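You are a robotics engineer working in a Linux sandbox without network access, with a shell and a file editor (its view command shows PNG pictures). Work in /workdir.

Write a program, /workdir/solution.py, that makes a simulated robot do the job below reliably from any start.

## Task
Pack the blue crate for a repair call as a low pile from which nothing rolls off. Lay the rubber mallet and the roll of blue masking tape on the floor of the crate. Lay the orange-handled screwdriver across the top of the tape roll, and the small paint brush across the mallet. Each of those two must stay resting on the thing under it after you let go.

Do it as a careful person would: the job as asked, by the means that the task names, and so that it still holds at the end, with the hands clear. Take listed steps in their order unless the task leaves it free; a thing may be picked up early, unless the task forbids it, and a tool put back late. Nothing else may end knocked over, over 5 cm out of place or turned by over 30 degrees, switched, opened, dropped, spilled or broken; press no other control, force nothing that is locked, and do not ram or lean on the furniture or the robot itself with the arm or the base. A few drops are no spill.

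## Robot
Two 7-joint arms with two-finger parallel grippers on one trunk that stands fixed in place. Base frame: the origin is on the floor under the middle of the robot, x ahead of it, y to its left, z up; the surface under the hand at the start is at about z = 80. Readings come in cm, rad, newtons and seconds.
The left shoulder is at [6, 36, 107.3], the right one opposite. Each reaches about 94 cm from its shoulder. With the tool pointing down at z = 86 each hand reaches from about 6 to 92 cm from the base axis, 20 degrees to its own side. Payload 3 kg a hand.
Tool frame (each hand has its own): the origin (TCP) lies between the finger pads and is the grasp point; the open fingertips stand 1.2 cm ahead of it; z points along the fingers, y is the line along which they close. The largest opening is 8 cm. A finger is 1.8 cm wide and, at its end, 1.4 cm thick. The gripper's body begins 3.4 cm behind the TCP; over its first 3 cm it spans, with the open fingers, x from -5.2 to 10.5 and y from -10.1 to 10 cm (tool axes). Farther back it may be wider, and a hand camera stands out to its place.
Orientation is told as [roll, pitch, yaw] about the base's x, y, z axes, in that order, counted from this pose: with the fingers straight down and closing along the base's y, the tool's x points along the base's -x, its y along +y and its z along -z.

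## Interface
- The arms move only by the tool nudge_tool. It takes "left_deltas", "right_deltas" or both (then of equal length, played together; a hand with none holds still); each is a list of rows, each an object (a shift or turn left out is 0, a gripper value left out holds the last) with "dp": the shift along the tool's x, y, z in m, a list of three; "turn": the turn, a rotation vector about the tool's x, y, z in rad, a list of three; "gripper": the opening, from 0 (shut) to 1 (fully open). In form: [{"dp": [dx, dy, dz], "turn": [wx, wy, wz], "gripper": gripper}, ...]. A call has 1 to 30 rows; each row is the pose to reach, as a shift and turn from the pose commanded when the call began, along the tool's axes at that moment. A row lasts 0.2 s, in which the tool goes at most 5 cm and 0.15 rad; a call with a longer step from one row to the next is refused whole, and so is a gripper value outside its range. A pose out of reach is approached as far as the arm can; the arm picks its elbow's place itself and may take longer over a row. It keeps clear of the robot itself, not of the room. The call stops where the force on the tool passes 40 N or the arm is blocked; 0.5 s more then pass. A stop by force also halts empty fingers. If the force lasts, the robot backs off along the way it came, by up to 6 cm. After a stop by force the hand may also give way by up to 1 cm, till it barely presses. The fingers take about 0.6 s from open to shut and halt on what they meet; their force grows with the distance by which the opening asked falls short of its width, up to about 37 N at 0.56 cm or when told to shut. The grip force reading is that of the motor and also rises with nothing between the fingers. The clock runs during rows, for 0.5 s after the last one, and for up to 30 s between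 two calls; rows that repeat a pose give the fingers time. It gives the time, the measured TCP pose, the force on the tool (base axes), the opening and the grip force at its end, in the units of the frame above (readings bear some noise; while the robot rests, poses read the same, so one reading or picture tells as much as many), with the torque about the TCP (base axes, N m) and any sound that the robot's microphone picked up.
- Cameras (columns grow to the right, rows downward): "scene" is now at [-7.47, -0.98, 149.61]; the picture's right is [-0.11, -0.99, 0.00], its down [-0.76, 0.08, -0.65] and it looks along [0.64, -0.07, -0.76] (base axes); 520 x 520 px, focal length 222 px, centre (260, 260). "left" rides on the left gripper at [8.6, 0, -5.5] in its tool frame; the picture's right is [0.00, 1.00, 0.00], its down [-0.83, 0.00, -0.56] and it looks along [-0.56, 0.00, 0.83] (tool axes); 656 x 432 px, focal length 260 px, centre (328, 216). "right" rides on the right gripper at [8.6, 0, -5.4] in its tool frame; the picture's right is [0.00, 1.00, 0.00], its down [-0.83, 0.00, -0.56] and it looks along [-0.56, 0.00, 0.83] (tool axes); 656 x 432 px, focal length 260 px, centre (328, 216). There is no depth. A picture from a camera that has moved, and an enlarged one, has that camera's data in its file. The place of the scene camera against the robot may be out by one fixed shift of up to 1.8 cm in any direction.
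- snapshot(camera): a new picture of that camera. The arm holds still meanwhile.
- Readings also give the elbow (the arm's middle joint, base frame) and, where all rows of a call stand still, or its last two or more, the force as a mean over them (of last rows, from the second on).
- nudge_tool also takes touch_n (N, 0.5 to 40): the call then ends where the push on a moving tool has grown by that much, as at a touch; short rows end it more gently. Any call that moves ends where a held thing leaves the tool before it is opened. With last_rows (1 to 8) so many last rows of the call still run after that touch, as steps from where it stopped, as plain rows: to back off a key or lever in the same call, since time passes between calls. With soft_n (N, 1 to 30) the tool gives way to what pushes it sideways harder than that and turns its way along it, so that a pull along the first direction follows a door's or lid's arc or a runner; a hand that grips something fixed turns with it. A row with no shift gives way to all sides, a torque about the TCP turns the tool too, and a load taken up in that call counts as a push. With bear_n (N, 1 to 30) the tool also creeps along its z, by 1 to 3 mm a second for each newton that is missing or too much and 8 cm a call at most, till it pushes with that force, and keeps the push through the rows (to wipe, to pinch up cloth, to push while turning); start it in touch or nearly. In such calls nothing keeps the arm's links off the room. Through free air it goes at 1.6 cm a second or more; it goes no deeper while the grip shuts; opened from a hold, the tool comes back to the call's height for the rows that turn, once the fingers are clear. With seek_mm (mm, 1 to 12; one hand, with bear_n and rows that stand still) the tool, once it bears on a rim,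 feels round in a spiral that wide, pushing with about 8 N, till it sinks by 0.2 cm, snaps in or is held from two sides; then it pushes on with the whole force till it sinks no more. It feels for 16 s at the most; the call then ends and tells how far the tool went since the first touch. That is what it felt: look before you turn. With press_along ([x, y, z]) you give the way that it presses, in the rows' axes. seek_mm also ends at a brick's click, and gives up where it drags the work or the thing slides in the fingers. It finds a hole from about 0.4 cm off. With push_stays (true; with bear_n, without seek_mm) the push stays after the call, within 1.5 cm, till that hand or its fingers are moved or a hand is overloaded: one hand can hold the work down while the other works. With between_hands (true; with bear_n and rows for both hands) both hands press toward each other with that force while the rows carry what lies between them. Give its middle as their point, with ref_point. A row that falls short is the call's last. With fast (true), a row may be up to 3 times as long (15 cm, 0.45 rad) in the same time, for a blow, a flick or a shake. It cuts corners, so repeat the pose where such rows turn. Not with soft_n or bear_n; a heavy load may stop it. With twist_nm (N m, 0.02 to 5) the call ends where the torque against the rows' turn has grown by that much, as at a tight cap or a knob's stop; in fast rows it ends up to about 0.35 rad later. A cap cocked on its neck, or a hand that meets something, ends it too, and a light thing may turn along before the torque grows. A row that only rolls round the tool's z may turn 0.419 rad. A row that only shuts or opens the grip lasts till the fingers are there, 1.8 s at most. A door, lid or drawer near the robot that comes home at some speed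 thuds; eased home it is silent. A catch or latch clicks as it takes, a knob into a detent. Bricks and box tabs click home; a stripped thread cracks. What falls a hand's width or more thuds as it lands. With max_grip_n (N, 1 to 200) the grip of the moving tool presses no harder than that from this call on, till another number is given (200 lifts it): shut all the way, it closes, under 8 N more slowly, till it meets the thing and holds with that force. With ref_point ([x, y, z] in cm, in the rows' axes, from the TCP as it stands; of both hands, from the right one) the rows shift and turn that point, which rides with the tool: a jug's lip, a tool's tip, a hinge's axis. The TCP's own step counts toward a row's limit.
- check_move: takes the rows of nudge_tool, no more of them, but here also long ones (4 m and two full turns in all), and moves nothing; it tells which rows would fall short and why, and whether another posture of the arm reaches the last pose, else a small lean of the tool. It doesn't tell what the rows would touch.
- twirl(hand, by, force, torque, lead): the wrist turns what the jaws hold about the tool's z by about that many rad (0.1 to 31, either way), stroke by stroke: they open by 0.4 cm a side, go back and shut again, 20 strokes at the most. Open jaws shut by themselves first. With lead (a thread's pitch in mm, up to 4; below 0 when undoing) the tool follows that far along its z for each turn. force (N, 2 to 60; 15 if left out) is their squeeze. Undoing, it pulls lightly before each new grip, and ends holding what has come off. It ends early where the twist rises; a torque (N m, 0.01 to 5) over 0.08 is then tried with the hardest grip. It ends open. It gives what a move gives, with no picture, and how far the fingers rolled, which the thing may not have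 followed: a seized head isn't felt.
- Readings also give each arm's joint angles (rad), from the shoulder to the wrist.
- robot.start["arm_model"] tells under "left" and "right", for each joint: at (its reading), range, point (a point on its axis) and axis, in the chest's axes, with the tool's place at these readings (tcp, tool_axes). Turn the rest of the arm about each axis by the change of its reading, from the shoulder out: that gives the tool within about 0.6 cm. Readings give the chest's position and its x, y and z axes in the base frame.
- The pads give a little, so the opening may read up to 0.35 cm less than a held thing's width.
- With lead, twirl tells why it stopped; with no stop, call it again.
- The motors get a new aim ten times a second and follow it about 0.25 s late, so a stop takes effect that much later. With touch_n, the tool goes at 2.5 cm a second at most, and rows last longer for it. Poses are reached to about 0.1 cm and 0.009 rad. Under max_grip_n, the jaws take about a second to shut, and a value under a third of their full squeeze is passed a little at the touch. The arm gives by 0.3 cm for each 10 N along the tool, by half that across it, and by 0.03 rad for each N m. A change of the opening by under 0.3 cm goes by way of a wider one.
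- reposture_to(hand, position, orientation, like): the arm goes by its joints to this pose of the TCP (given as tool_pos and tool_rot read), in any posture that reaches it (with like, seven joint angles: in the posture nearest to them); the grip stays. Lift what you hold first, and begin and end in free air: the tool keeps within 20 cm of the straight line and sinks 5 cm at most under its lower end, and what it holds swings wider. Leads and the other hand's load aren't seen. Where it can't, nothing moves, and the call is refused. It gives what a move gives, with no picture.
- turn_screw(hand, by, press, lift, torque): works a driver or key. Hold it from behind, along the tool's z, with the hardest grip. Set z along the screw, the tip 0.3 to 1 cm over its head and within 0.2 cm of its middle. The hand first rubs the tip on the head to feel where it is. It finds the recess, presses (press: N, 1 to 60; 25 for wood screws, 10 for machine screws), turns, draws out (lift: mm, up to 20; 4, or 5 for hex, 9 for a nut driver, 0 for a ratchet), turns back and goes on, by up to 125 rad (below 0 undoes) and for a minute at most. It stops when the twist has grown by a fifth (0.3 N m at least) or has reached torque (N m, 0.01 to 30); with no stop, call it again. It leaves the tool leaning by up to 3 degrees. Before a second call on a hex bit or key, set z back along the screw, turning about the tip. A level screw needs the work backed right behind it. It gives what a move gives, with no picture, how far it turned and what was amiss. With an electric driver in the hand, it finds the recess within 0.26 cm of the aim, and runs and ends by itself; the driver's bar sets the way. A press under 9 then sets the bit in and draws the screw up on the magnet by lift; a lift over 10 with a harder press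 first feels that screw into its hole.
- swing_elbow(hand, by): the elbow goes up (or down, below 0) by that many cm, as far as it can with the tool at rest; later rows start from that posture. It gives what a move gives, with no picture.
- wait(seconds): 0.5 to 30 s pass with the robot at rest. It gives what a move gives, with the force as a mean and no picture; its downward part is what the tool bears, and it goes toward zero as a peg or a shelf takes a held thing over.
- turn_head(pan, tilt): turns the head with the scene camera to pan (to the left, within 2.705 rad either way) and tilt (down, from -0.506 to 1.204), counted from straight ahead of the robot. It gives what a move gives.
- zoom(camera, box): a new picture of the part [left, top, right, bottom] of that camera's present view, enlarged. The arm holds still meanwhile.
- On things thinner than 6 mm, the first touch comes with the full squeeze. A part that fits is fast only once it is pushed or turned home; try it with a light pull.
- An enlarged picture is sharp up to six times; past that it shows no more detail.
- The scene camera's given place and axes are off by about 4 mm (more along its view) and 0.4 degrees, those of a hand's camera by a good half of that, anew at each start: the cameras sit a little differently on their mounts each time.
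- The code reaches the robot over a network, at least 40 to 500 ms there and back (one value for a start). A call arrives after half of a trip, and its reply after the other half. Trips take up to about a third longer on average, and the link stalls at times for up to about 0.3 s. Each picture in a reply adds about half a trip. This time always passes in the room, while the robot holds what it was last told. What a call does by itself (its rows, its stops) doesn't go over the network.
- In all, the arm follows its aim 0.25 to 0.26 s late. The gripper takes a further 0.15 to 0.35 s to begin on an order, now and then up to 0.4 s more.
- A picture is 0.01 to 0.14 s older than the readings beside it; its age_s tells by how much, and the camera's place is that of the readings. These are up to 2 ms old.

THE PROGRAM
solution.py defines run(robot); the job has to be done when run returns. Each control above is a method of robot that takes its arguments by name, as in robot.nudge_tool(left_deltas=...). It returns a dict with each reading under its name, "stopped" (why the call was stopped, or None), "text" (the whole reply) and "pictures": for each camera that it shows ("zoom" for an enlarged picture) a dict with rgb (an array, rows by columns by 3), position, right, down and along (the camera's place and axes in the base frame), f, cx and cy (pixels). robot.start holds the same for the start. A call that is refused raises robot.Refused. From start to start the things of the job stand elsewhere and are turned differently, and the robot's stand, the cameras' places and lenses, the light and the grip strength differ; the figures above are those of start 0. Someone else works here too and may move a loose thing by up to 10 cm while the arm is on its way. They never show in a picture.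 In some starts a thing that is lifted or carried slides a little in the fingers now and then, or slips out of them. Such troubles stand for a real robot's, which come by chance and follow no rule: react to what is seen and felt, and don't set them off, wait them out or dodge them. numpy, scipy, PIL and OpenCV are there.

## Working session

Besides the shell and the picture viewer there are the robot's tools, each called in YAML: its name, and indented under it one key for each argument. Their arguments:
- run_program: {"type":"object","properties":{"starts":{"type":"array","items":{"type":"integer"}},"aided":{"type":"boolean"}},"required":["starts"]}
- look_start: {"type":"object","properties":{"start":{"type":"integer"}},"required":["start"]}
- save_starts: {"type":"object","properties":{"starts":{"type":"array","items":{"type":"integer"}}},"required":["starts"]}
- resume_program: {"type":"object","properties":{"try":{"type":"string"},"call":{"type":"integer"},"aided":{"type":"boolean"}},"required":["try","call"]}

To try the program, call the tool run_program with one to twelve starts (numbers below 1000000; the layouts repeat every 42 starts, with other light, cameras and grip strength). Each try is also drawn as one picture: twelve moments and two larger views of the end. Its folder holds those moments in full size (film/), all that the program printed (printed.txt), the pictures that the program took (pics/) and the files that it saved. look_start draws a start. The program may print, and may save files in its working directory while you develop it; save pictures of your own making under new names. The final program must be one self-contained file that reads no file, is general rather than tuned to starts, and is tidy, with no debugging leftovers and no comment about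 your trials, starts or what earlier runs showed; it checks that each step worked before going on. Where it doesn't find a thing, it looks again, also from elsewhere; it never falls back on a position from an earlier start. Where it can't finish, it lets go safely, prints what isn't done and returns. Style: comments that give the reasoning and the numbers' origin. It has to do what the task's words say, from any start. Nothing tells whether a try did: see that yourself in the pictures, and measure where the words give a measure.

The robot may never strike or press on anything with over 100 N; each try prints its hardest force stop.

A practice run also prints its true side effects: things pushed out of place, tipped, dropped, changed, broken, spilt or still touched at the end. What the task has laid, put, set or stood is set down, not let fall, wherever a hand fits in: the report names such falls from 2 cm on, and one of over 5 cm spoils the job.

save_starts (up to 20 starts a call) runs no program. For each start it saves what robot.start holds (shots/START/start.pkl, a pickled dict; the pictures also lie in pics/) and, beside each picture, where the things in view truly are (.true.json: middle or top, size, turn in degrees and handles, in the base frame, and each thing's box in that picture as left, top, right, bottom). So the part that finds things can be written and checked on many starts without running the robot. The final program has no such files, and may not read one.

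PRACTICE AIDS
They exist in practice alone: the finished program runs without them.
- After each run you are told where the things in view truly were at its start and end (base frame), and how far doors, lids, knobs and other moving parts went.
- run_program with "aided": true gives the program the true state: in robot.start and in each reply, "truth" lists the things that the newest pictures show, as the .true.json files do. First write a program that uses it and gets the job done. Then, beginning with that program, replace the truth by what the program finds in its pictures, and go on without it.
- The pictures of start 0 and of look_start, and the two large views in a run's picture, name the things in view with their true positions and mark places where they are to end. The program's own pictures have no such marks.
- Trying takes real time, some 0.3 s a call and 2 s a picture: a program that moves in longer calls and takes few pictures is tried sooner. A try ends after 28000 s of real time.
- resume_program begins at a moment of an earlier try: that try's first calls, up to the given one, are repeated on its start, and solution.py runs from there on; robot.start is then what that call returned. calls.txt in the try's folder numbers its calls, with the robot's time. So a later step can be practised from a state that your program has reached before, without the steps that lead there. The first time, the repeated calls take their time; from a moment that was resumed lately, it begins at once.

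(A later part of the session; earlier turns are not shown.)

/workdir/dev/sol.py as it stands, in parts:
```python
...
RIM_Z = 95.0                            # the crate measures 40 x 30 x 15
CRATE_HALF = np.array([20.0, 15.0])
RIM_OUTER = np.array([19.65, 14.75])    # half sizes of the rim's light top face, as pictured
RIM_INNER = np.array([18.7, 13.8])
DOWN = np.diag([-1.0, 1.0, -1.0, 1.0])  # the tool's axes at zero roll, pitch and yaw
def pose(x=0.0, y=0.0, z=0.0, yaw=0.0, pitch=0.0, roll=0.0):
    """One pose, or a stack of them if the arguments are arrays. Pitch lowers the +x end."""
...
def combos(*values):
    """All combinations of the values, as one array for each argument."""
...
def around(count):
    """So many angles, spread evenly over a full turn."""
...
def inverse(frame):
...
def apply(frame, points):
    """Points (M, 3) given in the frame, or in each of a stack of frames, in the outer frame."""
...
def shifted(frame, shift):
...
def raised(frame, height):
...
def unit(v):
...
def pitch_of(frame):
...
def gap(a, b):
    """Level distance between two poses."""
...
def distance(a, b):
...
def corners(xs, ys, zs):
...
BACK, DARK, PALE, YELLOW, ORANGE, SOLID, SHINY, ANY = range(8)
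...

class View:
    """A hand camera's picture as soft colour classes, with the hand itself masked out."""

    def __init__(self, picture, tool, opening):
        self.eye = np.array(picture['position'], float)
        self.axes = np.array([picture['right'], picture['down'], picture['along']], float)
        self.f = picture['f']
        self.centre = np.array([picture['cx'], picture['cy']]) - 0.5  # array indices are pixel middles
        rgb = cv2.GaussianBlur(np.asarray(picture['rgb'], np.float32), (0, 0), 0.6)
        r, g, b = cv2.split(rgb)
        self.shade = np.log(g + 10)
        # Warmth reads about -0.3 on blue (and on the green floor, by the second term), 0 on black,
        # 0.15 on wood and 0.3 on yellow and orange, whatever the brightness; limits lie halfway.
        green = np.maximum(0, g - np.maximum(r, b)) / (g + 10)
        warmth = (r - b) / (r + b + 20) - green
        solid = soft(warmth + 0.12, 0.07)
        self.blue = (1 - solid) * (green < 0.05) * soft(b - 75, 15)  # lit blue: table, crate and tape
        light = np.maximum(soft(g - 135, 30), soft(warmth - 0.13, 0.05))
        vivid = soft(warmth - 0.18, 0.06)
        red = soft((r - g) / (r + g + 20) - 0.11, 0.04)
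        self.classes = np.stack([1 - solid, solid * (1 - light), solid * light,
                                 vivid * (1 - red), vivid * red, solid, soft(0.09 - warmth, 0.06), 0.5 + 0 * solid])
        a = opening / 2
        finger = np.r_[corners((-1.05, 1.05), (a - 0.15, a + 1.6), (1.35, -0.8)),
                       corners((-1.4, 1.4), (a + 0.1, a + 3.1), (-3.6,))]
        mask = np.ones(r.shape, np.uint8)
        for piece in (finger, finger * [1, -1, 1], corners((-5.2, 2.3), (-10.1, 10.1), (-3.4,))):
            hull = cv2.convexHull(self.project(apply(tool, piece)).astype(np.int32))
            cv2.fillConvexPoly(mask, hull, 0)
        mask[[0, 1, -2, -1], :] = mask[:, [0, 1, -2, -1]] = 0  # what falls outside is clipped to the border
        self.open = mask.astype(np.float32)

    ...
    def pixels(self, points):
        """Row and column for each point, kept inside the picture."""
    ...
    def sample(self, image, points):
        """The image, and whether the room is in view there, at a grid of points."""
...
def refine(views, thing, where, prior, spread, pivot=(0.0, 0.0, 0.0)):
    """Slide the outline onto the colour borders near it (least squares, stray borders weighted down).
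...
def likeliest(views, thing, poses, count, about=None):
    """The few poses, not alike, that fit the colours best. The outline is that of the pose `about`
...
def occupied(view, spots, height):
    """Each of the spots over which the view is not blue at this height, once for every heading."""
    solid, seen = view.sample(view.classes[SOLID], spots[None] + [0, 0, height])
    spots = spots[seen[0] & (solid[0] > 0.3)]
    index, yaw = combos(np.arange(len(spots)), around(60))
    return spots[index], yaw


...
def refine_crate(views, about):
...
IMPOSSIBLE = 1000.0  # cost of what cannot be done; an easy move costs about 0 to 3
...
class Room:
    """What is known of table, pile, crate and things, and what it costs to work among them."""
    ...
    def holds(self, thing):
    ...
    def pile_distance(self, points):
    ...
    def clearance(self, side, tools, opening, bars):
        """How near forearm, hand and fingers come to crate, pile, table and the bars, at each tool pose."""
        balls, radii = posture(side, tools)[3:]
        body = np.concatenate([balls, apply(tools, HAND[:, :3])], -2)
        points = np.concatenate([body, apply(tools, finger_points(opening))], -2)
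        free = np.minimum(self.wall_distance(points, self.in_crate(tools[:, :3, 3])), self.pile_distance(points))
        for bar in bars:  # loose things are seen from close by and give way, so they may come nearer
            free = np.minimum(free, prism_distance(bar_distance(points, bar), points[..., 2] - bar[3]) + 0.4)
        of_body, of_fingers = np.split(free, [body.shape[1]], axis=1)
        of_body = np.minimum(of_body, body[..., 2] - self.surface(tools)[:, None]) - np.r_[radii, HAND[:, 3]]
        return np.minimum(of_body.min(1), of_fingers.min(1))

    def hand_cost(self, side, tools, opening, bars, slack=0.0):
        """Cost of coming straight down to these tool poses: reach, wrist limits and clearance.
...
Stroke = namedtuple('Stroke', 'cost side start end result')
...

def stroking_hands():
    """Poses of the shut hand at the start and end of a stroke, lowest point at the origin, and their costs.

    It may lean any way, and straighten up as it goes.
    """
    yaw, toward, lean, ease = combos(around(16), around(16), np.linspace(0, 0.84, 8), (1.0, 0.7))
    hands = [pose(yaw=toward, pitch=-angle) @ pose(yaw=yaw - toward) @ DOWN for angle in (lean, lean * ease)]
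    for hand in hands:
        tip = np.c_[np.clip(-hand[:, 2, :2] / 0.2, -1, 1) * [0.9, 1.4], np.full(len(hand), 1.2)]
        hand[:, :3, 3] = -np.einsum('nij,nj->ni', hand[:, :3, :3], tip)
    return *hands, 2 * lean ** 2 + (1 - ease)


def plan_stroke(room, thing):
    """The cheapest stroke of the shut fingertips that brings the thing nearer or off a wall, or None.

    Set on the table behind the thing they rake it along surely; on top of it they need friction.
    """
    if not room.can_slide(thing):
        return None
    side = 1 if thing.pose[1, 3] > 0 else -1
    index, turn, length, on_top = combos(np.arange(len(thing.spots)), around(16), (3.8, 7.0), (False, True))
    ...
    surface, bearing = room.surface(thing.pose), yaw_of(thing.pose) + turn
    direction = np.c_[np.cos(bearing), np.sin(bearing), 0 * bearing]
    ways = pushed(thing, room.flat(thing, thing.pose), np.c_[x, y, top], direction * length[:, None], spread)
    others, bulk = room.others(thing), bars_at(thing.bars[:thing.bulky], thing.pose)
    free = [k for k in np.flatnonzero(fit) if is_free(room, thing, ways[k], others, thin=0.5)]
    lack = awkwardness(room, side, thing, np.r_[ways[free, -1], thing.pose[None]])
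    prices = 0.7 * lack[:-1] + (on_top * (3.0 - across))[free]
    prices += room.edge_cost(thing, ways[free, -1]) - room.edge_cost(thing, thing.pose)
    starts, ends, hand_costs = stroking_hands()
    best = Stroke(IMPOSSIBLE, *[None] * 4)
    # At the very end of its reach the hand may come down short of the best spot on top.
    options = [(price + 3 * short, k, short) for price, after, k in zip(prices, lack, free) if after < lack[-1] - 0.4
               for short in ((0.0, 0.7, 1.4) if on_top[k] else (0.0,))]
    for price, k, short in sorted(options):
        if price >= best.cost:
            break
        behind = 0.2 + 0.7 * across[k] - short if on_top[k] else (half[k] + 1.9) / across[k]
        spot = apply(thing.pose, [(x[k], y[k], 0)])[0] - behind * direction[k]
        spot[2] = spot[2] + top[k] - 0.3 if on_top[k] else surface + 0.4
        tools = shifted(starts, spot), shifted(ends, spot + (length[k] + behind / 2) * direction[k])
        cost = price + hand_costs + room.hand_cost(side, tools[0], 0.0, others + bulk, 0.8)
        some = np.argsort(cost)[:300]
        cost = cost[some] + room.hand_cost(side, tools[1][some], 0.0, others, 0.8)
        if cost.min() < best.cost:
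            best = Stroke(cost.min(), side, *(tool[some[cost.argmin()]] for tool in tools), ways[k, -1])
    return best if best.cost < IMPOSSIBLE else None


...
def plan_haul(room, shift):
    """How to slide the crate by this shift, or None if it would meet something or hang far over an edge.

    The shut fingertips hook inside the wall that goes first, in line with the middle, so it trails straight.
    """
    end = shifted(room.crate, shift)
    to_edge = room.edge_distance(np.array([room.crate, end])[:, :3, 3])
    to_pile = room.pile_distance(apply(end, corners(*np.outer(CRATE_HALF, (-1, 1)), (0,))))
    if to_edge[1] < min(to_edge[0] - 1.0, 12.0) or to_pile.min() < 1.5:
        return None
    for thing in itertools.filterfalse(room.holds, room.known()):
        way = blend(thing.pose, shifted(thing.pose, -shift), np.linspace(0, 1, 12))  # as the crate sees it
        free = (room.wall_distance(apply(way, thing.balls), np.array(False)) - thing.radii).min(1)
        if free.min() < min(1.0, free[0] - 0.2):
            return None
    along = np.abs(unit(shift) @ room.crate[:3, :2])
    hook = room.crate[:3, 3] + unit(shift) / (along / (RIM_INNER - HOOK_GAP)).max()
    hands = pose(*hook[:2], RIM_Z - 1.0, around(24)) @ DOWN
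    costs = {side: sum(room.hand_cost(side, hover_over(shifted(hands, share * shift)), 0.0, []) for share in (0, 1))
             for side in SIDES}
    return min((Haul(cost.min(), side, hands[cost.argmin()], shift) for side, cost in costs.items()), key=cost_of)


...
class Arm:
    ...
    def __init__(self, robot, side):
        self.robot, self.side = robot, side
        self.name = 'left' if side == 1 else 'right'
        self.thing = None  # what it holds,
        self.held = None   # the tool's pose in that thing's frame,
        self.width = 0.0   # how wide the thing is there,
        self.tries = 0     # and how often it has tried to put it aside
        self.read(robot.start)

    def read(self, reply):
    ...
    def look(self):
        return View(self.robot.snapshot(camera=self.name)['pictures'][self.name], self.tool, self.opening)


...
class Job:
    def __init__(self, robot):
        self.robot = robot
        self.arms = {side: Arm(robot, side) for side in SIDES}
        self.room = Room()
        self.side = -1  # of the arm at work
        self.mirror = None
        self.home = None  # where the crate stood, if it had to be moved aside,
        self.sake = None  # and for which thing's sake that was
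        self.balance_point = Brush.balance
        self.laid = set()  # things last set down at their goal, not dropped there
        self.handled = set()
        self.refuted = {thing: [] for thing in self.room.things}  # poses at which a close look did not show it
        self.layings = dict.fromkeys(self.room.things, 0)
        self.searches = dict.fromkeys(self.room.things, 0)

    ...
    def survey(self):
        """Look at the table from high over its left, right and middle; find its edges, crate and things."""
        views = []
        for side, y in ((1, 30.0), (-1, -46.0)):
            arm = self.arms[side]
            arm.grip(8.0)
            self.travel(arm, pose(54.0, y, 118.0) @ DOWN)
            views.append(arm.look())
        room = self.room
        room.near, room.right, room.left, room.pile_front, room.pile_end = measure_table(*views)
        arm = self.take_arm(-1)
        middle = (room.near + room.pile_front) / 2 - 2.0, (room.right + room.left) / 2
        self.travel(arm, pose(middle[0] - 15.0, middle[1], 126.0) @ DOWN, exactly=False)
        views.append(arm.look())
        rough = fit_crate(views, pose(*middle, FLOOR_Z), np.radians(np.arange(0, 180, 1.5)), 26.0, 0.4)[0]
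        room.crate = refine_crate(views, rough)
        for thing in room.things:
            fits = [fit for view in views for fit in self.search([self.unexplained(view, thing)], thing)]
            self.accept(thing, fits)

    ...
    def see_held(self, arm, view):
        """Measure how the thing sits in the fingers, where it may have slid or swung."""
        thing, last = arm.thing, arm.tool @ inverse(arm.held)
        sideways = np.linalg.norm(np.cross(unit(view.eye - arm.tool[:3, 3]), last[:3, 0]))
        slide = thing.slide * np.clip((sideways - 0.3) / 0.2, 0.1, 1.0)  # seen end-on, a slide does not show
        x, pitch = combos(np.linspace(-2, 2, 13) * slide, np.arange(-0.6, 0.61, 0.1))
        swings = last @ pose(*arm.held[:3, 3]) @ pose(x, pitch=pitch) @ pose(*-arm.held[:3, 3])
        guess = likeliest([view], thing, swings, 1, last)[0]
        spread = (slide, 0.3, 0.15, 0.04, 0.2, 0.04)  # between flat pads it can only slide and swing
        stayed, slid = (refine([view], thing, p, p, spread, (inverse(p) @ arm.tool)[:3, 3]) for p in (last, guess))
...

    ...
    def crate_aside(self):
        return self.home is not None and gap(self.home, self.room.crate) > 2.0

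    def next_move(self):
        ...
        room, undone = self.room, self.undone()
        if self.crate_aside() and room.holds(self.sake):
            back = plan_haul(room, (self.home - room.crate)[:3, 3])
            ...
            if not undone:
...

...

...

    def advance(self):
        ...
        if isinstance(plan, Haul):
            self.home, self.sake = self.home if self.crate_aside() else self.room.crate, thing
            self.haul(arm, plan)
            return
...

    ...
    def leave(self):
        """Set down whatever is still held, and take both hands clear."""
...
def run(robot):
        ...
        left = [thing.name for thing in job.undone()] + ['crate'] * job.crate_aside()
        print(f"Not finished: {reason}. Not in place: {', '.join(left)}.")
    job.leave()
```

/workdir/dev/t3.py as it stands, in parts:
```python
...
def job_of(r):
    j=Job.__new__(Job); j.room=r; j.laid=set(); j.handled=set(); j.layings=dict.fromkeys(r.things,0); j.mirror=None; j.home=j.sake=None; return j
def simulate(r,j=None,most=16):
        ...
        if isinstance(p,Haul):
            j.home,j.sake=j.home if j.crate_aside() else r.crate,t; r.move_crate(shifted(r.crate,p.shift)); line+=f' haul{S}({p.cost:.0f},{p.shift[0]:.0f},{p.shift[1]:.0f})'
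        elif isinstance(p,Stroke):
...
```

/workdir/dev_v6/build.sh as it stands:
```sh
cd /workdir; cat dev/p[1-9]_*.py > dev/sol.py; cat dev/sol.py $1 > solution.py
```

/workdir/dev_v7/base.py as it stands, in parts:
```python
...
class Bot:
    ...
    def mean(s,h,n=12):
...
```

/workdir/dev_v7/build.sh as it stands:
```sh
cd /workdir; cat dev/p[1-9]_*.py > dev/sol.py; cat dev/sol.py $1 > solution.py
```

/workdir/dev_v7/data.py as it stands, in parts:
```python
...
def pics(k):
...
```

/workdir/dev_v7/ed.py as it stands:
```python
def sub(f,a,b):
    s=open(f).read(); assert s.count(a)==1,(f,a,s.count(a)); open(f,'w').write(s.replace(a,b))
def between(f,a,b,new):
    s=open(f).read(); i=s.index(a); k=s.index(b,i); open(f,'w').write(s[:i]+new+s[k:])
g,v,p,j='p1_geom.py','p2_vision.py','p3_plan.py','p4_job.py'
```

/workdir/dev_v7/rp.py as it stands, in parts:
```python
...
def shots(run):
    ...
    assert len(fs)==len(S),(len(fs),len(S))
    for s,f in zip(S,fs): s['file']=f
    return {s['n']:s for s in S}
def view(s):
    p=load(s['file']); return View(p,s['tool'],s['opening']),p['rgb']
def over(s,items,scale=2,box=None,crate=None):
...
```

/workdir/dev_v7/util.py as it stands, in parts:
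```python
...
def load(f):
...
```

```bash
cd /workdir/dev; cat > x1.py <<'E'
from ed import *
# colour cast
sub(v,'''class View:
    """A hand camera's picture as soft colour classes, with the hand itself masked out."""

    def __init__(self, picture, tool, opening):
''','''def colour_cast(picture):
    """By how much (log of red over blue) the table looks warmer than usual, or None if little of it shows."""
    r, g, b = np.asarray(picture['rgb'], float)[::4, ::4].reshape(-1, 3).T
    blue = (b > r + 15) & (b > g + 8) & (b > 70)
    # Its blue measures -0.81 in neutral light. Some of any difference is sheen, so not all of it counts.
    return 0.8 * (np.median(np.log((r[blue] + 1) / b[blue])) + 0.81) if blue.mean() > 0.07 else None


class View:
    """A hand camera's picture as soft colour classes, with the hand itself masked out."""

    def __init__(self, picture, tool, opening, cast=0.0):
''')
sub(v,"""        rgb = cv2.GaussianBlur(np.asarray(picture['rgb'], np.float32), (0, 0), 0.6)
        r, g, b = cv2.split(rgb)
""","""        rgb = picture['rgb'] * np.exp([-cast / 2, 0.0, cast / 2])
        r, g, b = cv2.split(cv2.GaussianBlur(rgb.astype(np.float32), (0, 0), 0.6))
""")
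sub(j,"""        self.tries = 0     # and how often it has tried to put it aside
""","""        self.tries = 0     # and how often it has tried to put it aside
        self.casts = []    # of its camera's pictures so far
""")
sub(j,"""        return View(self.robot.snapshot(camera=self.name)['pictures'][self.name], self.tool, self.opening)
""","""        picture = self.robot.snapshot(camera=self.name)['pictures'][self.name]
        self.casts += filter(None, [colour_cast(picture)])
        return View(picture, self.tool, self.opening, np.mean(self.casts or [0.0]))
""")
# empty spot lists
sub(v,"""    solid, seen = view.sample(view.classes[SOLID], spots[None] + [0, 0, height])
    spots = spots[seen[0] & (solid[0] > 0.3)]
""","""    row, col = (np.rint(v).astype(np.intp) for v in view.pixels(spots + [0, 0, height]))
    spots = spots[view.open[row, col] * view.classes[SOLID, row, col] > 0.3]
""")
sub('rp.py',"    for s,f in zip(S,fs): s['file']=f\n","    for s,f in zip(S,fs): s['file']=f; s['first']=[g for t,g in zip(S,fs) if t['cam']==s['cam']][:5]\n")
sub('rp.py',"def view(s):\n    p=load(s['file']); return View(p,s['tool'],s['opening']),p['rgb']",
"""import functools
@functools.lru_cache(None)
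def cast_of(fs): return np.mean([c for c in (colour_cast(load(f)) for f in fs) if c] or [0])
def view(s):
    p=load(s['file']); return View(p,s['tool'],s['opening'],cast_of(tuple(s.get('first',())))),p['rgb']""")
E
PYTHONPATH=. python x1.py; bash build.sh dev/hook.py
cat > t31.py <<'E'
# see_held variants on aided carries, with made-up slides: z error at the grasp and pitch error
from rp import *
import types
def seen(th,held,tool,view,zs,sinks):
    last=tool@inverse(held)
    sideways=np.linalg.norm(np.cross(unit(view.eye-tool[:3,3]),last[:3,0])); slide=th.slide*np.clip((sideways-0.3)/0.2,0.1,1.0)
    x,pitch,sink=combos(np.linspace(-2,2,13)*slide,np.arange(-0.6,0.61,0.1),sinks)
    sw=shifted(last@pose(*held[:3,3])@pose(x,pitch=pitch)@pose(*-held[:3,3]),np.outer(sink,(0,0,-1)))
    guess=likeliest([view],th,sw,1,last)[0]; spread=(slide,0.3,zs,0.04,0.2,0.04)
    a,b=(refine([view],th,p,p,spread,(inverse(p)@tool)[:3,3]) for p in(last,guess))
    f=b if b.quality>a.quality+0.15 else a
    return f.pose if f.quality>0.4 else last
REST={'mallet':(0.7,-0.054,np.arctan2(81.5-82.9,10)),'screwdriver':(0.1,0.04,0),'brush':(0,0,np.arctan2(-.1,4.55))}
def true(th,t):
    c=np.array(t['centre'])
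    if th.name=='tape': return pose(*c)
    h=np.array(t['handles'][0]); dz,p0,a0=REST[th.name]
    return pose(*c,np.radians(t['yaw']),np.arctan2(h[2]-c[2],np.hypot(*(h-c)[:2]))-a0+p0)@pose(z=-dz)
VAR=[(0.15,(0,)),(0.3,(0,)),(0.6,(0,)),(0.3,(0,.5,1)),(0.15,(0,.5,1))]
def one(run):
    try: S=shots(run)
    except Exception: return []
    r=Room(); TH={t.name:t for t in r.things}; out=[]; prev=None
    for n,s in S.items():
        first=s['thing'] and not prev; prev=s['thing']
        if not first or s['thing'] not in s['truth']: continue
        th=TH[s['thing']]; t=s['truth'][th.name]
        if th.name!='tape' and 'handles' not in t: continue
        P=true(th,t); v=view(s)[0]; last=s['tool']@inverse(s['held'])
        if distance(P,last)>2.5: continue
        for off in(0,1.0):
            held=inverse(raised(last,off))@s['tool']; E=[]
            for zs,sinks in VAR:
                Q=seen(th,held,s['tool'],v,zs,sinks); g=[(s['held'][0,3],s['held'][1,3],0)]
                d=(apply(Q,g)-apply(P if th.name!='tape' else shifted(last,P[:3,3]-last[:3,3]),g))[0]
                E.append((d[2],np.degrees(pitch_of(Q)-pitch_of(P)) if th.name!='tape' else (Q-P)[2,3],d[:2]@P[:2,0]))
            out.append((run,n,th.name,off,np.array(E)))
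    return out
if __name__=='__main__':
    from multiprocessing import Pool
    runs=[d for d in sorted(glob.glob('/workdir/runs/0[12]*_start*')) if glob.glob(d+'/pics.pkl') and '029' not in d and '026' not in d][-60:]
    R=sum(Pool(2).map(one,runs),[]); np.set_printoptions(precision=2,suppress=True,linewidth=200); pickle.dump(R,open('/tmp/held.pkl','wb'))
    for name in('mallet','tape','screwdriver','brush'):
        for off in(0,1.0):
            E=np.array([x[4] for x in R if x[2]==name and x[3]==off]); print(name,off,len(E))
            for k,l in enumerate(('z','pitch','along')): print('   ',l.ljust(6),'mean',E[...,k].mean(0),'sd',E[...,k].std(0),'p95',np.percentile(np.abs(E[...,k]),95,axis=0))
E
time OMP_NUM_THREADS=1 PYTHONPATH=.:$PYTHONPATH python t31.py
```

```text
mallet 0 51
    z      mean [-0.18 -0.1  -0.09 -0.1  -0.18] sd [0.44 0.42 0.41 0.42 0.44] p95 [0.7  0.52 0.45 0.52 0.7 ]
    pitch  mean [ 0.26 -0.35 -0.37 -0.35  0.26] sd [2.54 1.99 1.62 1.99 2.54] p95 [5.37 4.16 2.33 4.16 5.37]
    along  mean [0.21 0.22 0.22 0.22 0.21] sd [0.22 0.22 0.22 0.22 0.22] p95 [0.61 0.62 0.61 0.62 0.61]
mallet 1.0 51
    z      mean [0.76 0.59 0.07 0.26 0.32] sd [0.46 0.54 0.47 0.6  0.67] p95 [1.29 1.29 0.8  1.03 1.27]
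    pitch  mean [-5.66 -3.82 -0.73 -2.23 -2.86] sd [3.14 3.75 2.16 2.99 3.69] p95 [9.49 8.81 3.99 8.29 9.03]
    along  mean [0.13 0.15 0.22 0.17 0.16] sd [0.25 0.23 0.24 0.26 0.25] p95 [0.54 0.56 0.59 0.57 0.6 ]
tape 0 59
    z      mean [ 0.04  0.   -0.07 -0.08 -0.1 ] sd [0.25 0.26 0.23 0.25 0.31] p95 [0.35 0.33 0.43 0.58 0.84]
    pitch  mean [ 0.01 -0.01 -0.08 -0.08 -0.1 ] sd [0.26 0.28 0.23 0.24 0.28] p95 [0.3  0.37 0.47 0.53 0.77]
    along  mean [0.02 0.01 0.03 0.01 0.01] sd [0.16 0.16 0.17 0.16 0.17] p95 [0.31 0.32 0.34 0.32 0.31]
tape 1.0 59
    z      mean [0.71 0.72 0.53 0.21 0.17] sd [0.41 0.39 0.44 0.55 0.51] p95 [1.13 1.13 1.04 1.05 1.06]
    pitch  mean [0.66 0.65 0.47 0.19 0.15] sd [0.43 0.42 0.48 0.56 0.52] p95 [1.1  1.12 1.04 1.04 1.05]
    along  mean [-0.03  0.01  0.03  0.01  0.  ] sd [0.37 0.34 0.3  0.22 0.22] p95 [0.74 0.73 0.73 0.44 0.44]
screwdriver 0 43
    z      mean [-0.09 -0.11 -0.11 -0.11 -0.11] sd [0.28 0.28 0.3  0.28 0.28] p95 [0.58 0.58 0.63 0.58 0.59]
    pitch  mean [-0.42 -0.57 -0.65 -0.57 -0.46] sd [4.89 4.39 3.82 4.39 4.58] p95 [9.48 8.99 8.09 8.99 9.41]
    along  mean [-0.15 -0.16 -0.19 -0.16 -0.17] sd [0.33 0.33 0.33 0.33 0.34] p95 [0.78 0.75 0.74 0.75 0.8 ]
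screwdriver 1.0 43
    z      mean [0.87 0.77 0.52 0.59 0.67] sd [0.27 0.33 0.43 0.5  0.51] p95 [1.28 1.17 1.14 1.16 1.28]
    pitch  mean [2.57 2.44 1.28 2.9  2.82] sd [10.4   9.8   7.19  8.84  9.63] p95 [18.28 17.27 12.08 15.43 16.55]
    along  mean [-0.1  -0.09 -0.14 -0.09 -0.08] sd [0.44 0.41 0.36 0.42 0.45] p95 [0.82 0.85 0.73 0.82 0.83]
brush 0 25
    z      mean [0.07 0.06 0.04 0.06 0.07] sd [0.12 0.16 0.2  0.16 0.12] p95 [0.29 0.34 0.33 0.34 0.29]
    pitch  mean [-0.45 -0.48 -0.45 -0.48 -0.45] sd [1.88 1.88 1.89 1.88 1.88] p95 [4.03 3.84 3.69 3.84 4.03]
    along  mean [-0.13 -0.1  -0.09 -0.1  -0.13] sd [0.18 0.18 0.19 0.18 0.18] p95 [0.42 0.42 0.39 0.42 0.42]
brush 1.0 25
    z      mean [1.05 0.79 0.33 0.57 0.55] sd [0.13 0.27 0.34 0.35 0.49] p95 [1.26 1.13 1.02 1.   1.08]
    pitch  mean [ 2.36  0.05 -0.07 -0.06  0.93] sd [6.72 5.54 3.07 4.68 5.36] p95 [9.44 8.76 6.33 8.76 9.06]
    along  mean [-0.31 -0.23 -0.17 -0.19 -0.27] sd [0.41 0.31 0.2  0.31 0.32] p95 [1.08 0.64 0.51 0.64 0.66]
real	0m48.138s
user	1m27.834s
sys	0m0.857s
```

```bash
cd /workdir/dev; sed -i 's/^VAR=.*/VAR=[(0.6,(0,)),(0.6,(0,.8)),(0.8,(0,)),(1.0,(0,)),(1.5,(0,))]/' t31.py; OMP_NUM_THREADS=1 PYTHONPATH=.:$PYTHONPATH python t31.py; cat > x1.py <<'E'
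from t31 import *
S=shots('029_start50'); m=Room().mallet
for a in ([20,23,27],[57,60,64],[102,104,108]):
  for zs in(0.15,0.6,1.0):
    held=S[a[0]]['held']; out=[]
    for n in a:
        s=S[n]; Q=seen(m,held,s['tool'],view(s)[0],zs,(0,)); held=inverse(Q)@s['tool']; E=inverse(held@DOWN)
        out.append(f"z{apply(E,[(7.5,0,0)])[0,2]:.2f} p{np.degrees(pitch_of(E)):.1f}")
    print(a,zs,out)
E
PYTHONPATH=.:$PYTHONPATH python x1.py
```

```text
mallet 0 51
    z      mean [-0.09 -0.09 -0.08 -0.08 -0.08] sd [0.41 0.41 0.41 0.42 0.42] p95 [0.45 0.45 0.46 0.46 0.46]
    pitch  mean [-0.37 -0.37 -0.38 -0.39 -0.4 ] sd [1.62 1.62 1.62 1.61 1.6 ] p95 [2.33 2.33 2.33 2.33 2.33]
    along  mean [0.22 0.22 0.22 0.22 0.22] sd [0.22 0.22 0.22 0.22 0.22] p95 [0.61 0.61 0.61 0.61 0.61]
mallet 1.0 51
    z      mean [ 0.07  0.07  0.01 -0.   -0.01] sd [0.47 0.47 0.45 0.45 0.45] p95 [0.8  0.8  0.5  0.51 0.52]
    pitch  mean [-0.73 -0.73 -0.47 -0.43 -0.41] sd [2.16 2.16 1.63 1.61 1.6 ] p95 [3.99 3.99 2.64 2.31 2.29]
    along  mean [0.22 0.22 0.23 0.23 0.23] sd [0.24 0.24 0.23 0.23 0.23] p95 [0.59 0.59 0.6  0.6  0.6 ]
tape 0 59
    z      mean [-0.07 -0.09 -0.09 -0.1  -0.12] sd [0.23 0.18 0.22 0.22 0.23] p95 [0.43 0.43 0.49 0.51 0.48]
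    pitch  mean [-0.08 -0.1  -0.09 -0.1  -0.11] sd [0.23 0.19 0.22 0.22 0.22] p95 [0.47 0.38 0.5  0.47 0.47]
    along  mean [0.03 0.03 0.02 0.02 0.02] sd [0.17 0.17 0.17 0.17 0.17] p95 [0.34 0.34 0.35 0.36 0.35]
tape 1.0 59
    z      mean [0.53 0.29 0.39 0.32 0.27] sd [0.44 0.5  0.49 0.52 0.57] p95 [1.04 1.04 0.99 0.97 1.02]
    pitch  mean [0.47 0.24 0.34 0.29 0.25] sd [0.48 0.52 0.51 0.53 0.58] p95 [1.04 1.04 0.98 0.97 1.01]
    along  mean [ 0.03  0.03  0.02  0.03 -0.01] sd [0.3  0.2  0.27 0.25 0.27] p95 [0.73 0.39 0.65 0.53 0.65]
screwdriver 0 43
    z      mean [-0.11 -0.11 -0.1  -0.11 -0.1 ] sd [0.3  0.3  0.3  0.31 0.36] p95 [0.63 0.63 0.63 0.64 0.8 ]
    pitch  mean [-0.65 -0.65 -0.82 -0.81 -0.43] sd [3.82 3.82 3.92 3.94 3.92] p95 [8.09 8.09 7.96 7.89 7.39]
    along  mean [-0.19 -0.19 -0.19 -0.19 -0.2 ] sd [0.33 0.33 0.32 0.32 0.33] p95 [0.74 0.74 0.73 0.73 0.73]
screwdriver 1.0 43
    z      mean [0.52 0.48 0.33 0.28 0.22] sd [0.43 0.44 0.51 0.53 0.55] p95 [1.14 1.14 1.16 1.14 1.09]
    pitch  mean [ 1.28  1.82  0.36 -0.21 -0.85] sd [7.19 6.46 6.66 6.56 6.71] p95 [12.08 11.76 11.24 10.75 10.39]
    along  mean [-0.14 -0.14 -0.17 -0.19 -0.2 ] sd [0.36 0.38 0.35 0.35 0.34] p95 [0.73 0.73 0.73 0.73 0.73]
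brush 0 25
    z      mean [0.04 0.04 0.03 0.03 0.02] sd [0.2  0.2  0.22 0.23 0.23] p95 [0.33 0.33 0.4  0.43 0.47]
    pitch  mean [-0.45 -0.45 -0.44 -0.44 -0.43] sd [1.89 1.89 1.91 1.92 1.93] p95 [3.69 3.69 3.7  3.71 3.71]
    along  mean [-0.09 -0.09 -0.09 -0.08 -0.08] sd [0.19 0.19 0.19 0.19 0.2 ] p95 [0.39 0.39 0.38 0.37 0.37]
brush 1.0 25
    z      mean [0.33 0.29 0.22 0.18 0.13] sd [0.34 0.31 0.31 0.31 0.34] p95 [1.02 0.84 0.83 0.83 0.82]
    pitch  mean [-0.07 -0.29 -0.12 -0.08  0.12] sd [3.07 3.06 2.53 2.48 2.44] p95 [6.33 6.33 4.88 4.82 4.74]
    along  mean [-0.17 -0.17 -0.14 -0.12 -0.11] sd [0.2  0.2  0.22 0.21 0.21] p95 [0.51 0.51 0.49 0.47 0.45]
[20, 23, 27] 0.15 ['z-0.27 p-17.7', 'z-0.29 p-19.0', 'z-0.31 p-19.7']
[20, 23, 27] 0.6 ['z-1.69 p-6.6', 'z-1.81 p-6.8', 'z-1.85 p-7.2']
[20, 23, 27] 1.0 ['z-1.79 p-6.1', 'z-1.82 p-6.8', 'z-1.86 p-7.1']
[57, 60, 64] 0.15 ['z-0.31 p-20.6', 'z-0.33 p-21.8', 'z-0.35 p-21.3']
[57, 60, 64] 0.6 ['z-1.12 p-14.4', 'z-1.16 p-15.3', 'z-1.13 p-15.4']
[57, 60, 64] 1.0 ['z-1.15 p-14.4', 'z-1.17 p-15.3', 'z-1.13 p-15.4']
[102, 104, 108] 0.15 ['z-0.05 p-14.6', 'z-0.08 p-14.5', 'z-0.13 p-14.5']
[102, 104, 108] 0.6 ['z-0.25 p-13.4', 'z-0.28 p-13.3', 'z-0.35 p-13.4']
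[102, 104, 108] 1.0 ['z-0.27 p-13.4', 'z-0.29 p-13.3', 'z-0.35 p-13.4']
```

```bash
cd /workdir/dev; cat > x1.py <<'E'
import glob,re,numpy as np
n=m=0
for f in sorted(glob.glob('/workdir/runs/*/log.txt')):
    t=open(f).read(); C=[(float(a),float(b),float(c)) for a,b,c in re.findall(r' crate \((-?[\d.]+),(-?[\d.]+),80.60 y(-?[\d.]+)',t)]
    if len(C)<2: continue
    n+=1; m+=len(re.findall('lies elsewhere|not where it was\n',t))>0
    C=np.array(C); d=np.hypot(*(C[:,:2]-C[0,:2]).T).max()
    if d>1.0: print(f.split('/')[-2],round(d,1),round(np.ptp(C[:,2]),1),'slips',t.count('slipped'),'forced',t.count('FORCED'))
print(n,m)
E
python x1.py; ls ../runs/029_start46
```

```text
012_start11 2.1 1.5 slips 1 forced 0
013_start0 1.4 1.0 slips 0 forced 0
013_start5 1.1 2.0 slips 1 forced 0
013_start8 1.5 3.0 slips 0 forced 0
014_start10 1.1 2.0 slips 0 forced 0
014_start16 1.6 1.5 slips 0 forced 0
014_start19 1.1 0.5 slips 0 forced 0
014_start6 1.9 0.5 slips 0 forced 0
016_start0 1.6 1.0 slips 1 forced 0
016_start7 1.6 3.5 slips 0 forced 0
028_start23 23.5 1.0 slips 0 forced 0
029_start46 4.1 8.0 slips 3 forced 0
58 27
calls.txt
film
film.png
log.txt
pics
pics.pkl
printed.txt
solution.py
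```

```bash
cd /workdir/dev; cat > x1.py <<'E'
from ed import *
sub(j,'"""Measure how the thing sits in the fingers, where it may have slid or swung."""','"""Measure how the thing sits in the fingers, where it may have slid, sunk or swung."""')
sub(j,"spread = (slide, 0.3, 0.15, 0.04, 0.2, 0.04)  # between flat pads it can only slide and swing","spread = (slide, 0.3, 1.0, 0.04, 0.2, 0.04)  # it can only move in the plane of the pads")
# strokes: the whole way must be free
between(p,"def stroking_hands():","def plan_stroke(",'''def stroking_hands():
    """Poses of the shut hand at six points along a stroke, lowest point at the origin, and their costs.

    It may lean any way, and straighten up as it goes.
    """
    yaw, toward, lean, ease = combos(around(16), around(16), np.linspace(0, 0.84, 8), (1.0, 0.7))
    hands = pose(yaw=toward, pitch=-np.linspace(lean, lean * ease, 6)) @ pose(yaw=yaw - toward) @ DOWN
    tip = np.clip(-hands[..., 2, :3] / 0.2, -1, 1) * [0.9, 1.4, 1.2]
    return shifted(hands, -np.einsum('...ij,...j->...i', hands[..., :3, :3], tip)), 2 * lean ** 2 + (1 - ease)


''')
sub(p,"    starts, ends, hand_costs = stroking_hands()\n","    hands, hand_costs = stroking_hands()\n")
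between(p,"        tools = shifted(starts, spot), shifted(ends","    return best if best.cost < IMPOSSIBLE else None",'''        cost = price + hand_costs + room.hand_cost(side, shifted(hands[0], spot), 0.0, others + bulk, 0.8)
        some = np.argsort(cost)[:300]
        way = np.linspace(spot, spot + (length[k] + behind / 2) * direction[k], len(hands))
        tools = shifted(hands[:, some], way[:, None])
        cost = cost[some] + room.hand_cost(side, tools[1:], 0.0, others, 0.8).max(0)
        if cost.min() < best.cost:
            best = Stroke(cost.min(), side, *tools[[0, -1], cost.argmin()], ways[k, -1])
''')
sub(p,"""        for bar in bars:  # loose things are seen from close by and give way, so they may come nearer
""","""        # The crate's corners are thickened, as they could poke in between the hand's points.
        posts = [(corner, corner, 1.0, RIM_Z) for corner in apply(self.crate, CRATE_CORNERS)]
        for bar in bars + posts:  # loose things are seen from close by and give way, so they may come nearer
""")
sub(p,"room.pile_distance(apply(end, corners(*np.outer(CRATE_HALF, (-1, 1)), (0,))))","room.pile_distance(apply(end, CRATE_CORNERS))")
sub(g,"""CRATE_HALF = np.array([20.0, 15.0])
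""","""CRATE_HALF = np.array([20.0, 15.0])
CRATE_CORNERS = np.array([(u, v, 0.0) for u in (-20.0, 20.0) for v in (-15.0, 15.0)])
""")
# the crate goes back whoever of us moved it
sub(j,"""        self.home = None  # where the crate stood, if it had to be moved aside,
        self.sake = None  # and for which thing's sake that was
""","""        self.home = None  # where the crate stood at first
        self.sake = None  # the thing for whose sake it was moved aside
""")
sub(j,"        room.crate = refine_crate(views, rough)\n","        room.crate = self.home = refine_crate(views, rough)\n")
sub(j,"""        return self.home is not None and gap(self.home, self.room.crate) > 2.0
""","""        \"\"\"It may end 5 cm out of place; 1 cm of that is kept for the error of seeing.\"\"\"
        return self.home is not None and gap(self.home, self.room.crate) > 4.0
""")
sub(j,"if self.crate_aside() and room.holds(self.sake):","if self.crate_aside() and (self.sake in self.laid or not undone):")
sub(j,"            self.home, self.sake = self.home if self.crate_aside() else self.room.crate, thing\n","            self.sake = thing\n")
sub(j,"""{', '.join(left)}.")
    job.leave()""","""{', '.join(left)}.")
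    finally:
        job.leave()""")
sub('t3.py',"j.home=j.sake=None","j.home=r.crate; j.sake=None")
sub('t3.py',"j.home,j.sake=j.home if j.crate_aside() else r.crate,t;","j.sake=t;")
E
PYTHONPATH=. python x1.py; bash build.sh dev/hook.py; awk 'length>120' sol.py;  OMP_NUM_THREADS=1 PYTHONPATH=.:$PYTHONPATH python t3.py;  OMP_NUM_THREADS=1 PYTHONPATH=.:$PYTHONPATH python t25.py $(cd ../runs; ls -d 02[67]_start*)
```

```text
0 (-1, -1) | mal L(11,14d*) | tap L(0,0d) | scr R(6,21d) | bru strokeR(10,28d,z81.9,8,-6) R(2,0d) 11.1
1 (1, 1) | mal liftL(6,0d->58,12,63) R(2,0d) | tap L(1,7d) | scr R(2,14d) | bru R(1,7d) 7.6
2 (-1, -1) | mal L(4,7d) | tap L(0,0d) | scr R(0,5d) | bru R(0,0d) 7.5
3 (1, 1) | mal L(2,15d) | tap L(0,0d) | scr R(2,8d) | bru R(1,0d) 8.5
4 (-1, -1) | mal liftL(5,7d->70,12,-180) R(3,7d) | tap L(1,7d) | scr R(4,9d) | bru R(1,0d) 6.3
5 (-1, 1) | mal L(3,14d) | tap L(1,7d) | scr strokeR(20,28d,z84.4,-4,-2) R(3,9d) | bru R(1,7d) 15.5
6 (-1, -1) | mal L(4,25d) | tap L(0,0d) | bru liftR(2,7d->75,-44,126) | scr strokeR(26,48d,z84.7,-3,1) strokeR(17,48d,z81.9,-8,2) R(3,14d) | bru R(2,7d) 49.9
7 (-1, -1) | mal R(4,7d) | tap R(5,7d*) | scr R(3,5d) | bru R(1,0d) 4.0
8 (1, 1) | mal R(4,7d) | tap L(0,0d) | scr dragR(7,0d->66,-44,-21) R(1,5d) | bru R(1,0d) 11.2
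9 (-1, -1) | mal liftL(6,7d->70,12,-67) R(2,7d) | tap R(1,0d) | scr strokeR(12,21d,z81.8,-2,-5) liftR(12,21d->66,8,166) R(2,5d) | bru R(1,0d) 17.5
10 (-1, 1) | mal L(1,7d) | tap liftL(6,21d->71,8,-108) R(1,0d) | scr R(10,9d*) | bru R(1,0d) 10.8
11 (-1, -1) | mal L(2,7d) | tap L(1,0d) | scr R(1,8d) | bru R(1,0d) 6.4
12 (-1, -1) | mal L(6,22d) | tap L(1,7d) | scr R(1,5d) | bru R(1,0d) 6.1
13 (1, -1) | mal L(1,7d) | tap L(1,7d) | scr strokeR(25,48d,z84.7,-4,-1) strokeR(16,28d,z84.7,-4,-1) R(4,11d) | bru R(1,0d) 40.9
14 (1, 1) | mal liftL(9,0d->59,12,86) R(1,7d) | tap liftL(7,21d->67,20,10) R(2,7d) | scr strokeR(13,28d,z82.1,1,-6) R(5,14d) | bru R(1,0d) 10.5
15 (1, -1) | mal R(2,0d) | tap L(3,7d) | scr R(1,8d) | bru R(1,0d) 7.7
16 (1, -1) | mal R(7,0d*) | tap L(1,0d) | scr R(9,9d*) | bru R(2,0d) 9.5
17 (-1, -1) | mal liftL(10,15d->67,20,-122) R(3,7d) | tap L(1,7d) | scr dragR(11,14d->79,-40,-146) R(2,8d) | bru R(0,0d) 9.4
18 (1, 1) | mal L(1,7d) | tap L(3,28d) | scr R(3,14d) | bru R(2,0d) 5.9
19 (1, -1) | mal L(5,14d*) | tap L(1,7d) | scr dragR(9,7d->66,-44,-135) R(1,8d) | bru R(0,0d) 7.6
026_start20 (1, 1) | mal L(4,18d) | tap L(1,0d) | scr strokeR(13,28d,z81.9,-8,1) dragR(8,7d->78,-44,-123) R(0,5d) | bru R(0,1d) 7.1
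026_start21 (1, -1) | mal L(5,30d) | tap L(0,2d) | scr strokeR(18,48d,z81.9,-5,-2) strokeR(15,28d,z82.2,-8,-2) strokeR(12,28d,z81.9,-1,-5) R(6,21d) | bru R(1,0d) 14.9
026_start22 (1, 1) | mal L(2,14d) | tap L(0,0d) | scr R(1,8d) | bru R(1,0d) 3.6
026_start23 (1, 1) | mal L(1,3d) | tap L(0,0d) | scr haulL(0,0,24) strokeR(20,41d,z84.4,-3,-2) strokeR(12,34d,z81.9,-5,-7) liftR(6,14d->72,-10,38) L(1,8d) haulR(0,0,-24) | bru R(5,6d*) 55.0
026_start24 (-1, 1) | mal dragL(11,4d*->66,43,179) L(2,0d) | tap L(0,1d) | scr dragR(10,14d->78,-25,-156) R(1,0d) | bru R(0,6d) 6.1
026_start25 (1, -1) | mal R(3,7d) | tap L(2,7d) | scr strokeR(12,28d,z82.1,3,-8) dragR(11,0d->74,-48,-180) R(1,5d) | bru R(5,7d*) 8.8
027_start26 (1, 1) | mal L(5,9d*) | tap L(0,0d) | scr R(2,14d) | bru strokeR(10,21d,z81.8,4,-8) R(2,14d) 4.6
027_start27 (-1, 1) | mal R(5,1d*) | tap L(0,2d) | scr R(2,9d) | bru R(13,7d*) 3.7
027_start28 (1, -1) | mal dragL(10,0d*->66,23,150) L(3,7d) | tap L(0,1d) | scr R(6,28d) | bru R(1,0d) 3.8
027_start29 (1, 1) | mal R(4,8d) | tap L(1,6d) | scr R(2,7d) | bru R(0,0d) 3.2
027_start30 (1, -1) | mal R(2,4d) | tap R(3,21d) | scr R(2,14d) | bru R(8,20d*) 2.4
027_start31 (1, 1) | mal L(4,19d) | tap L(0,7d) | scr R(7,8d) | bru R(3,14d) 3.4
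```

```bash
cd /workdir; ls; ls dev | head -100; wc -l solution.py dev/p*.py
```

```text
dev
dev_v1
dev_v2
dev_v3
dev_v4
dev_v5
dev_v6
dev_v7
pics
runs
shots
solution.py
start0
base.py
build.sh
cfg.py
data.py
drop.py
e1.py
e2.py
e3.py
e4.py
e5.py
e6.py
e7.py
e8.py
e9.py
ed.py
exp.py
hook.py
layout.py
m.png
m_scene.png
mont.py
o.png
p1_geom.py
p2_vision.py
p3_plan.py
p4_job.py
rp.py
slips.py
sol.py
summ.py
t1.py
t10.py
t11.py
t12.py
t13.py
t14.py
t15.py
t16.py
t17.py
t18.py
t19.py
t2.py
t20.py
t21.py
t22.py
t23.py
t24.py
t25.py
t26.py
t27.py
t28.py
t29.py
t3.py
t30.py
t31.py
t4.py
t5.py
t6.py
t7.py
t8.py
t9.py
util.py
viz.py
x1.py
  1965 solution.py
   254 dev/p1_geom.py
   326 dev/p2_vision.py
   649 dev/p3_plan.py
   658 dev/p4_job.py
  3852 total
```

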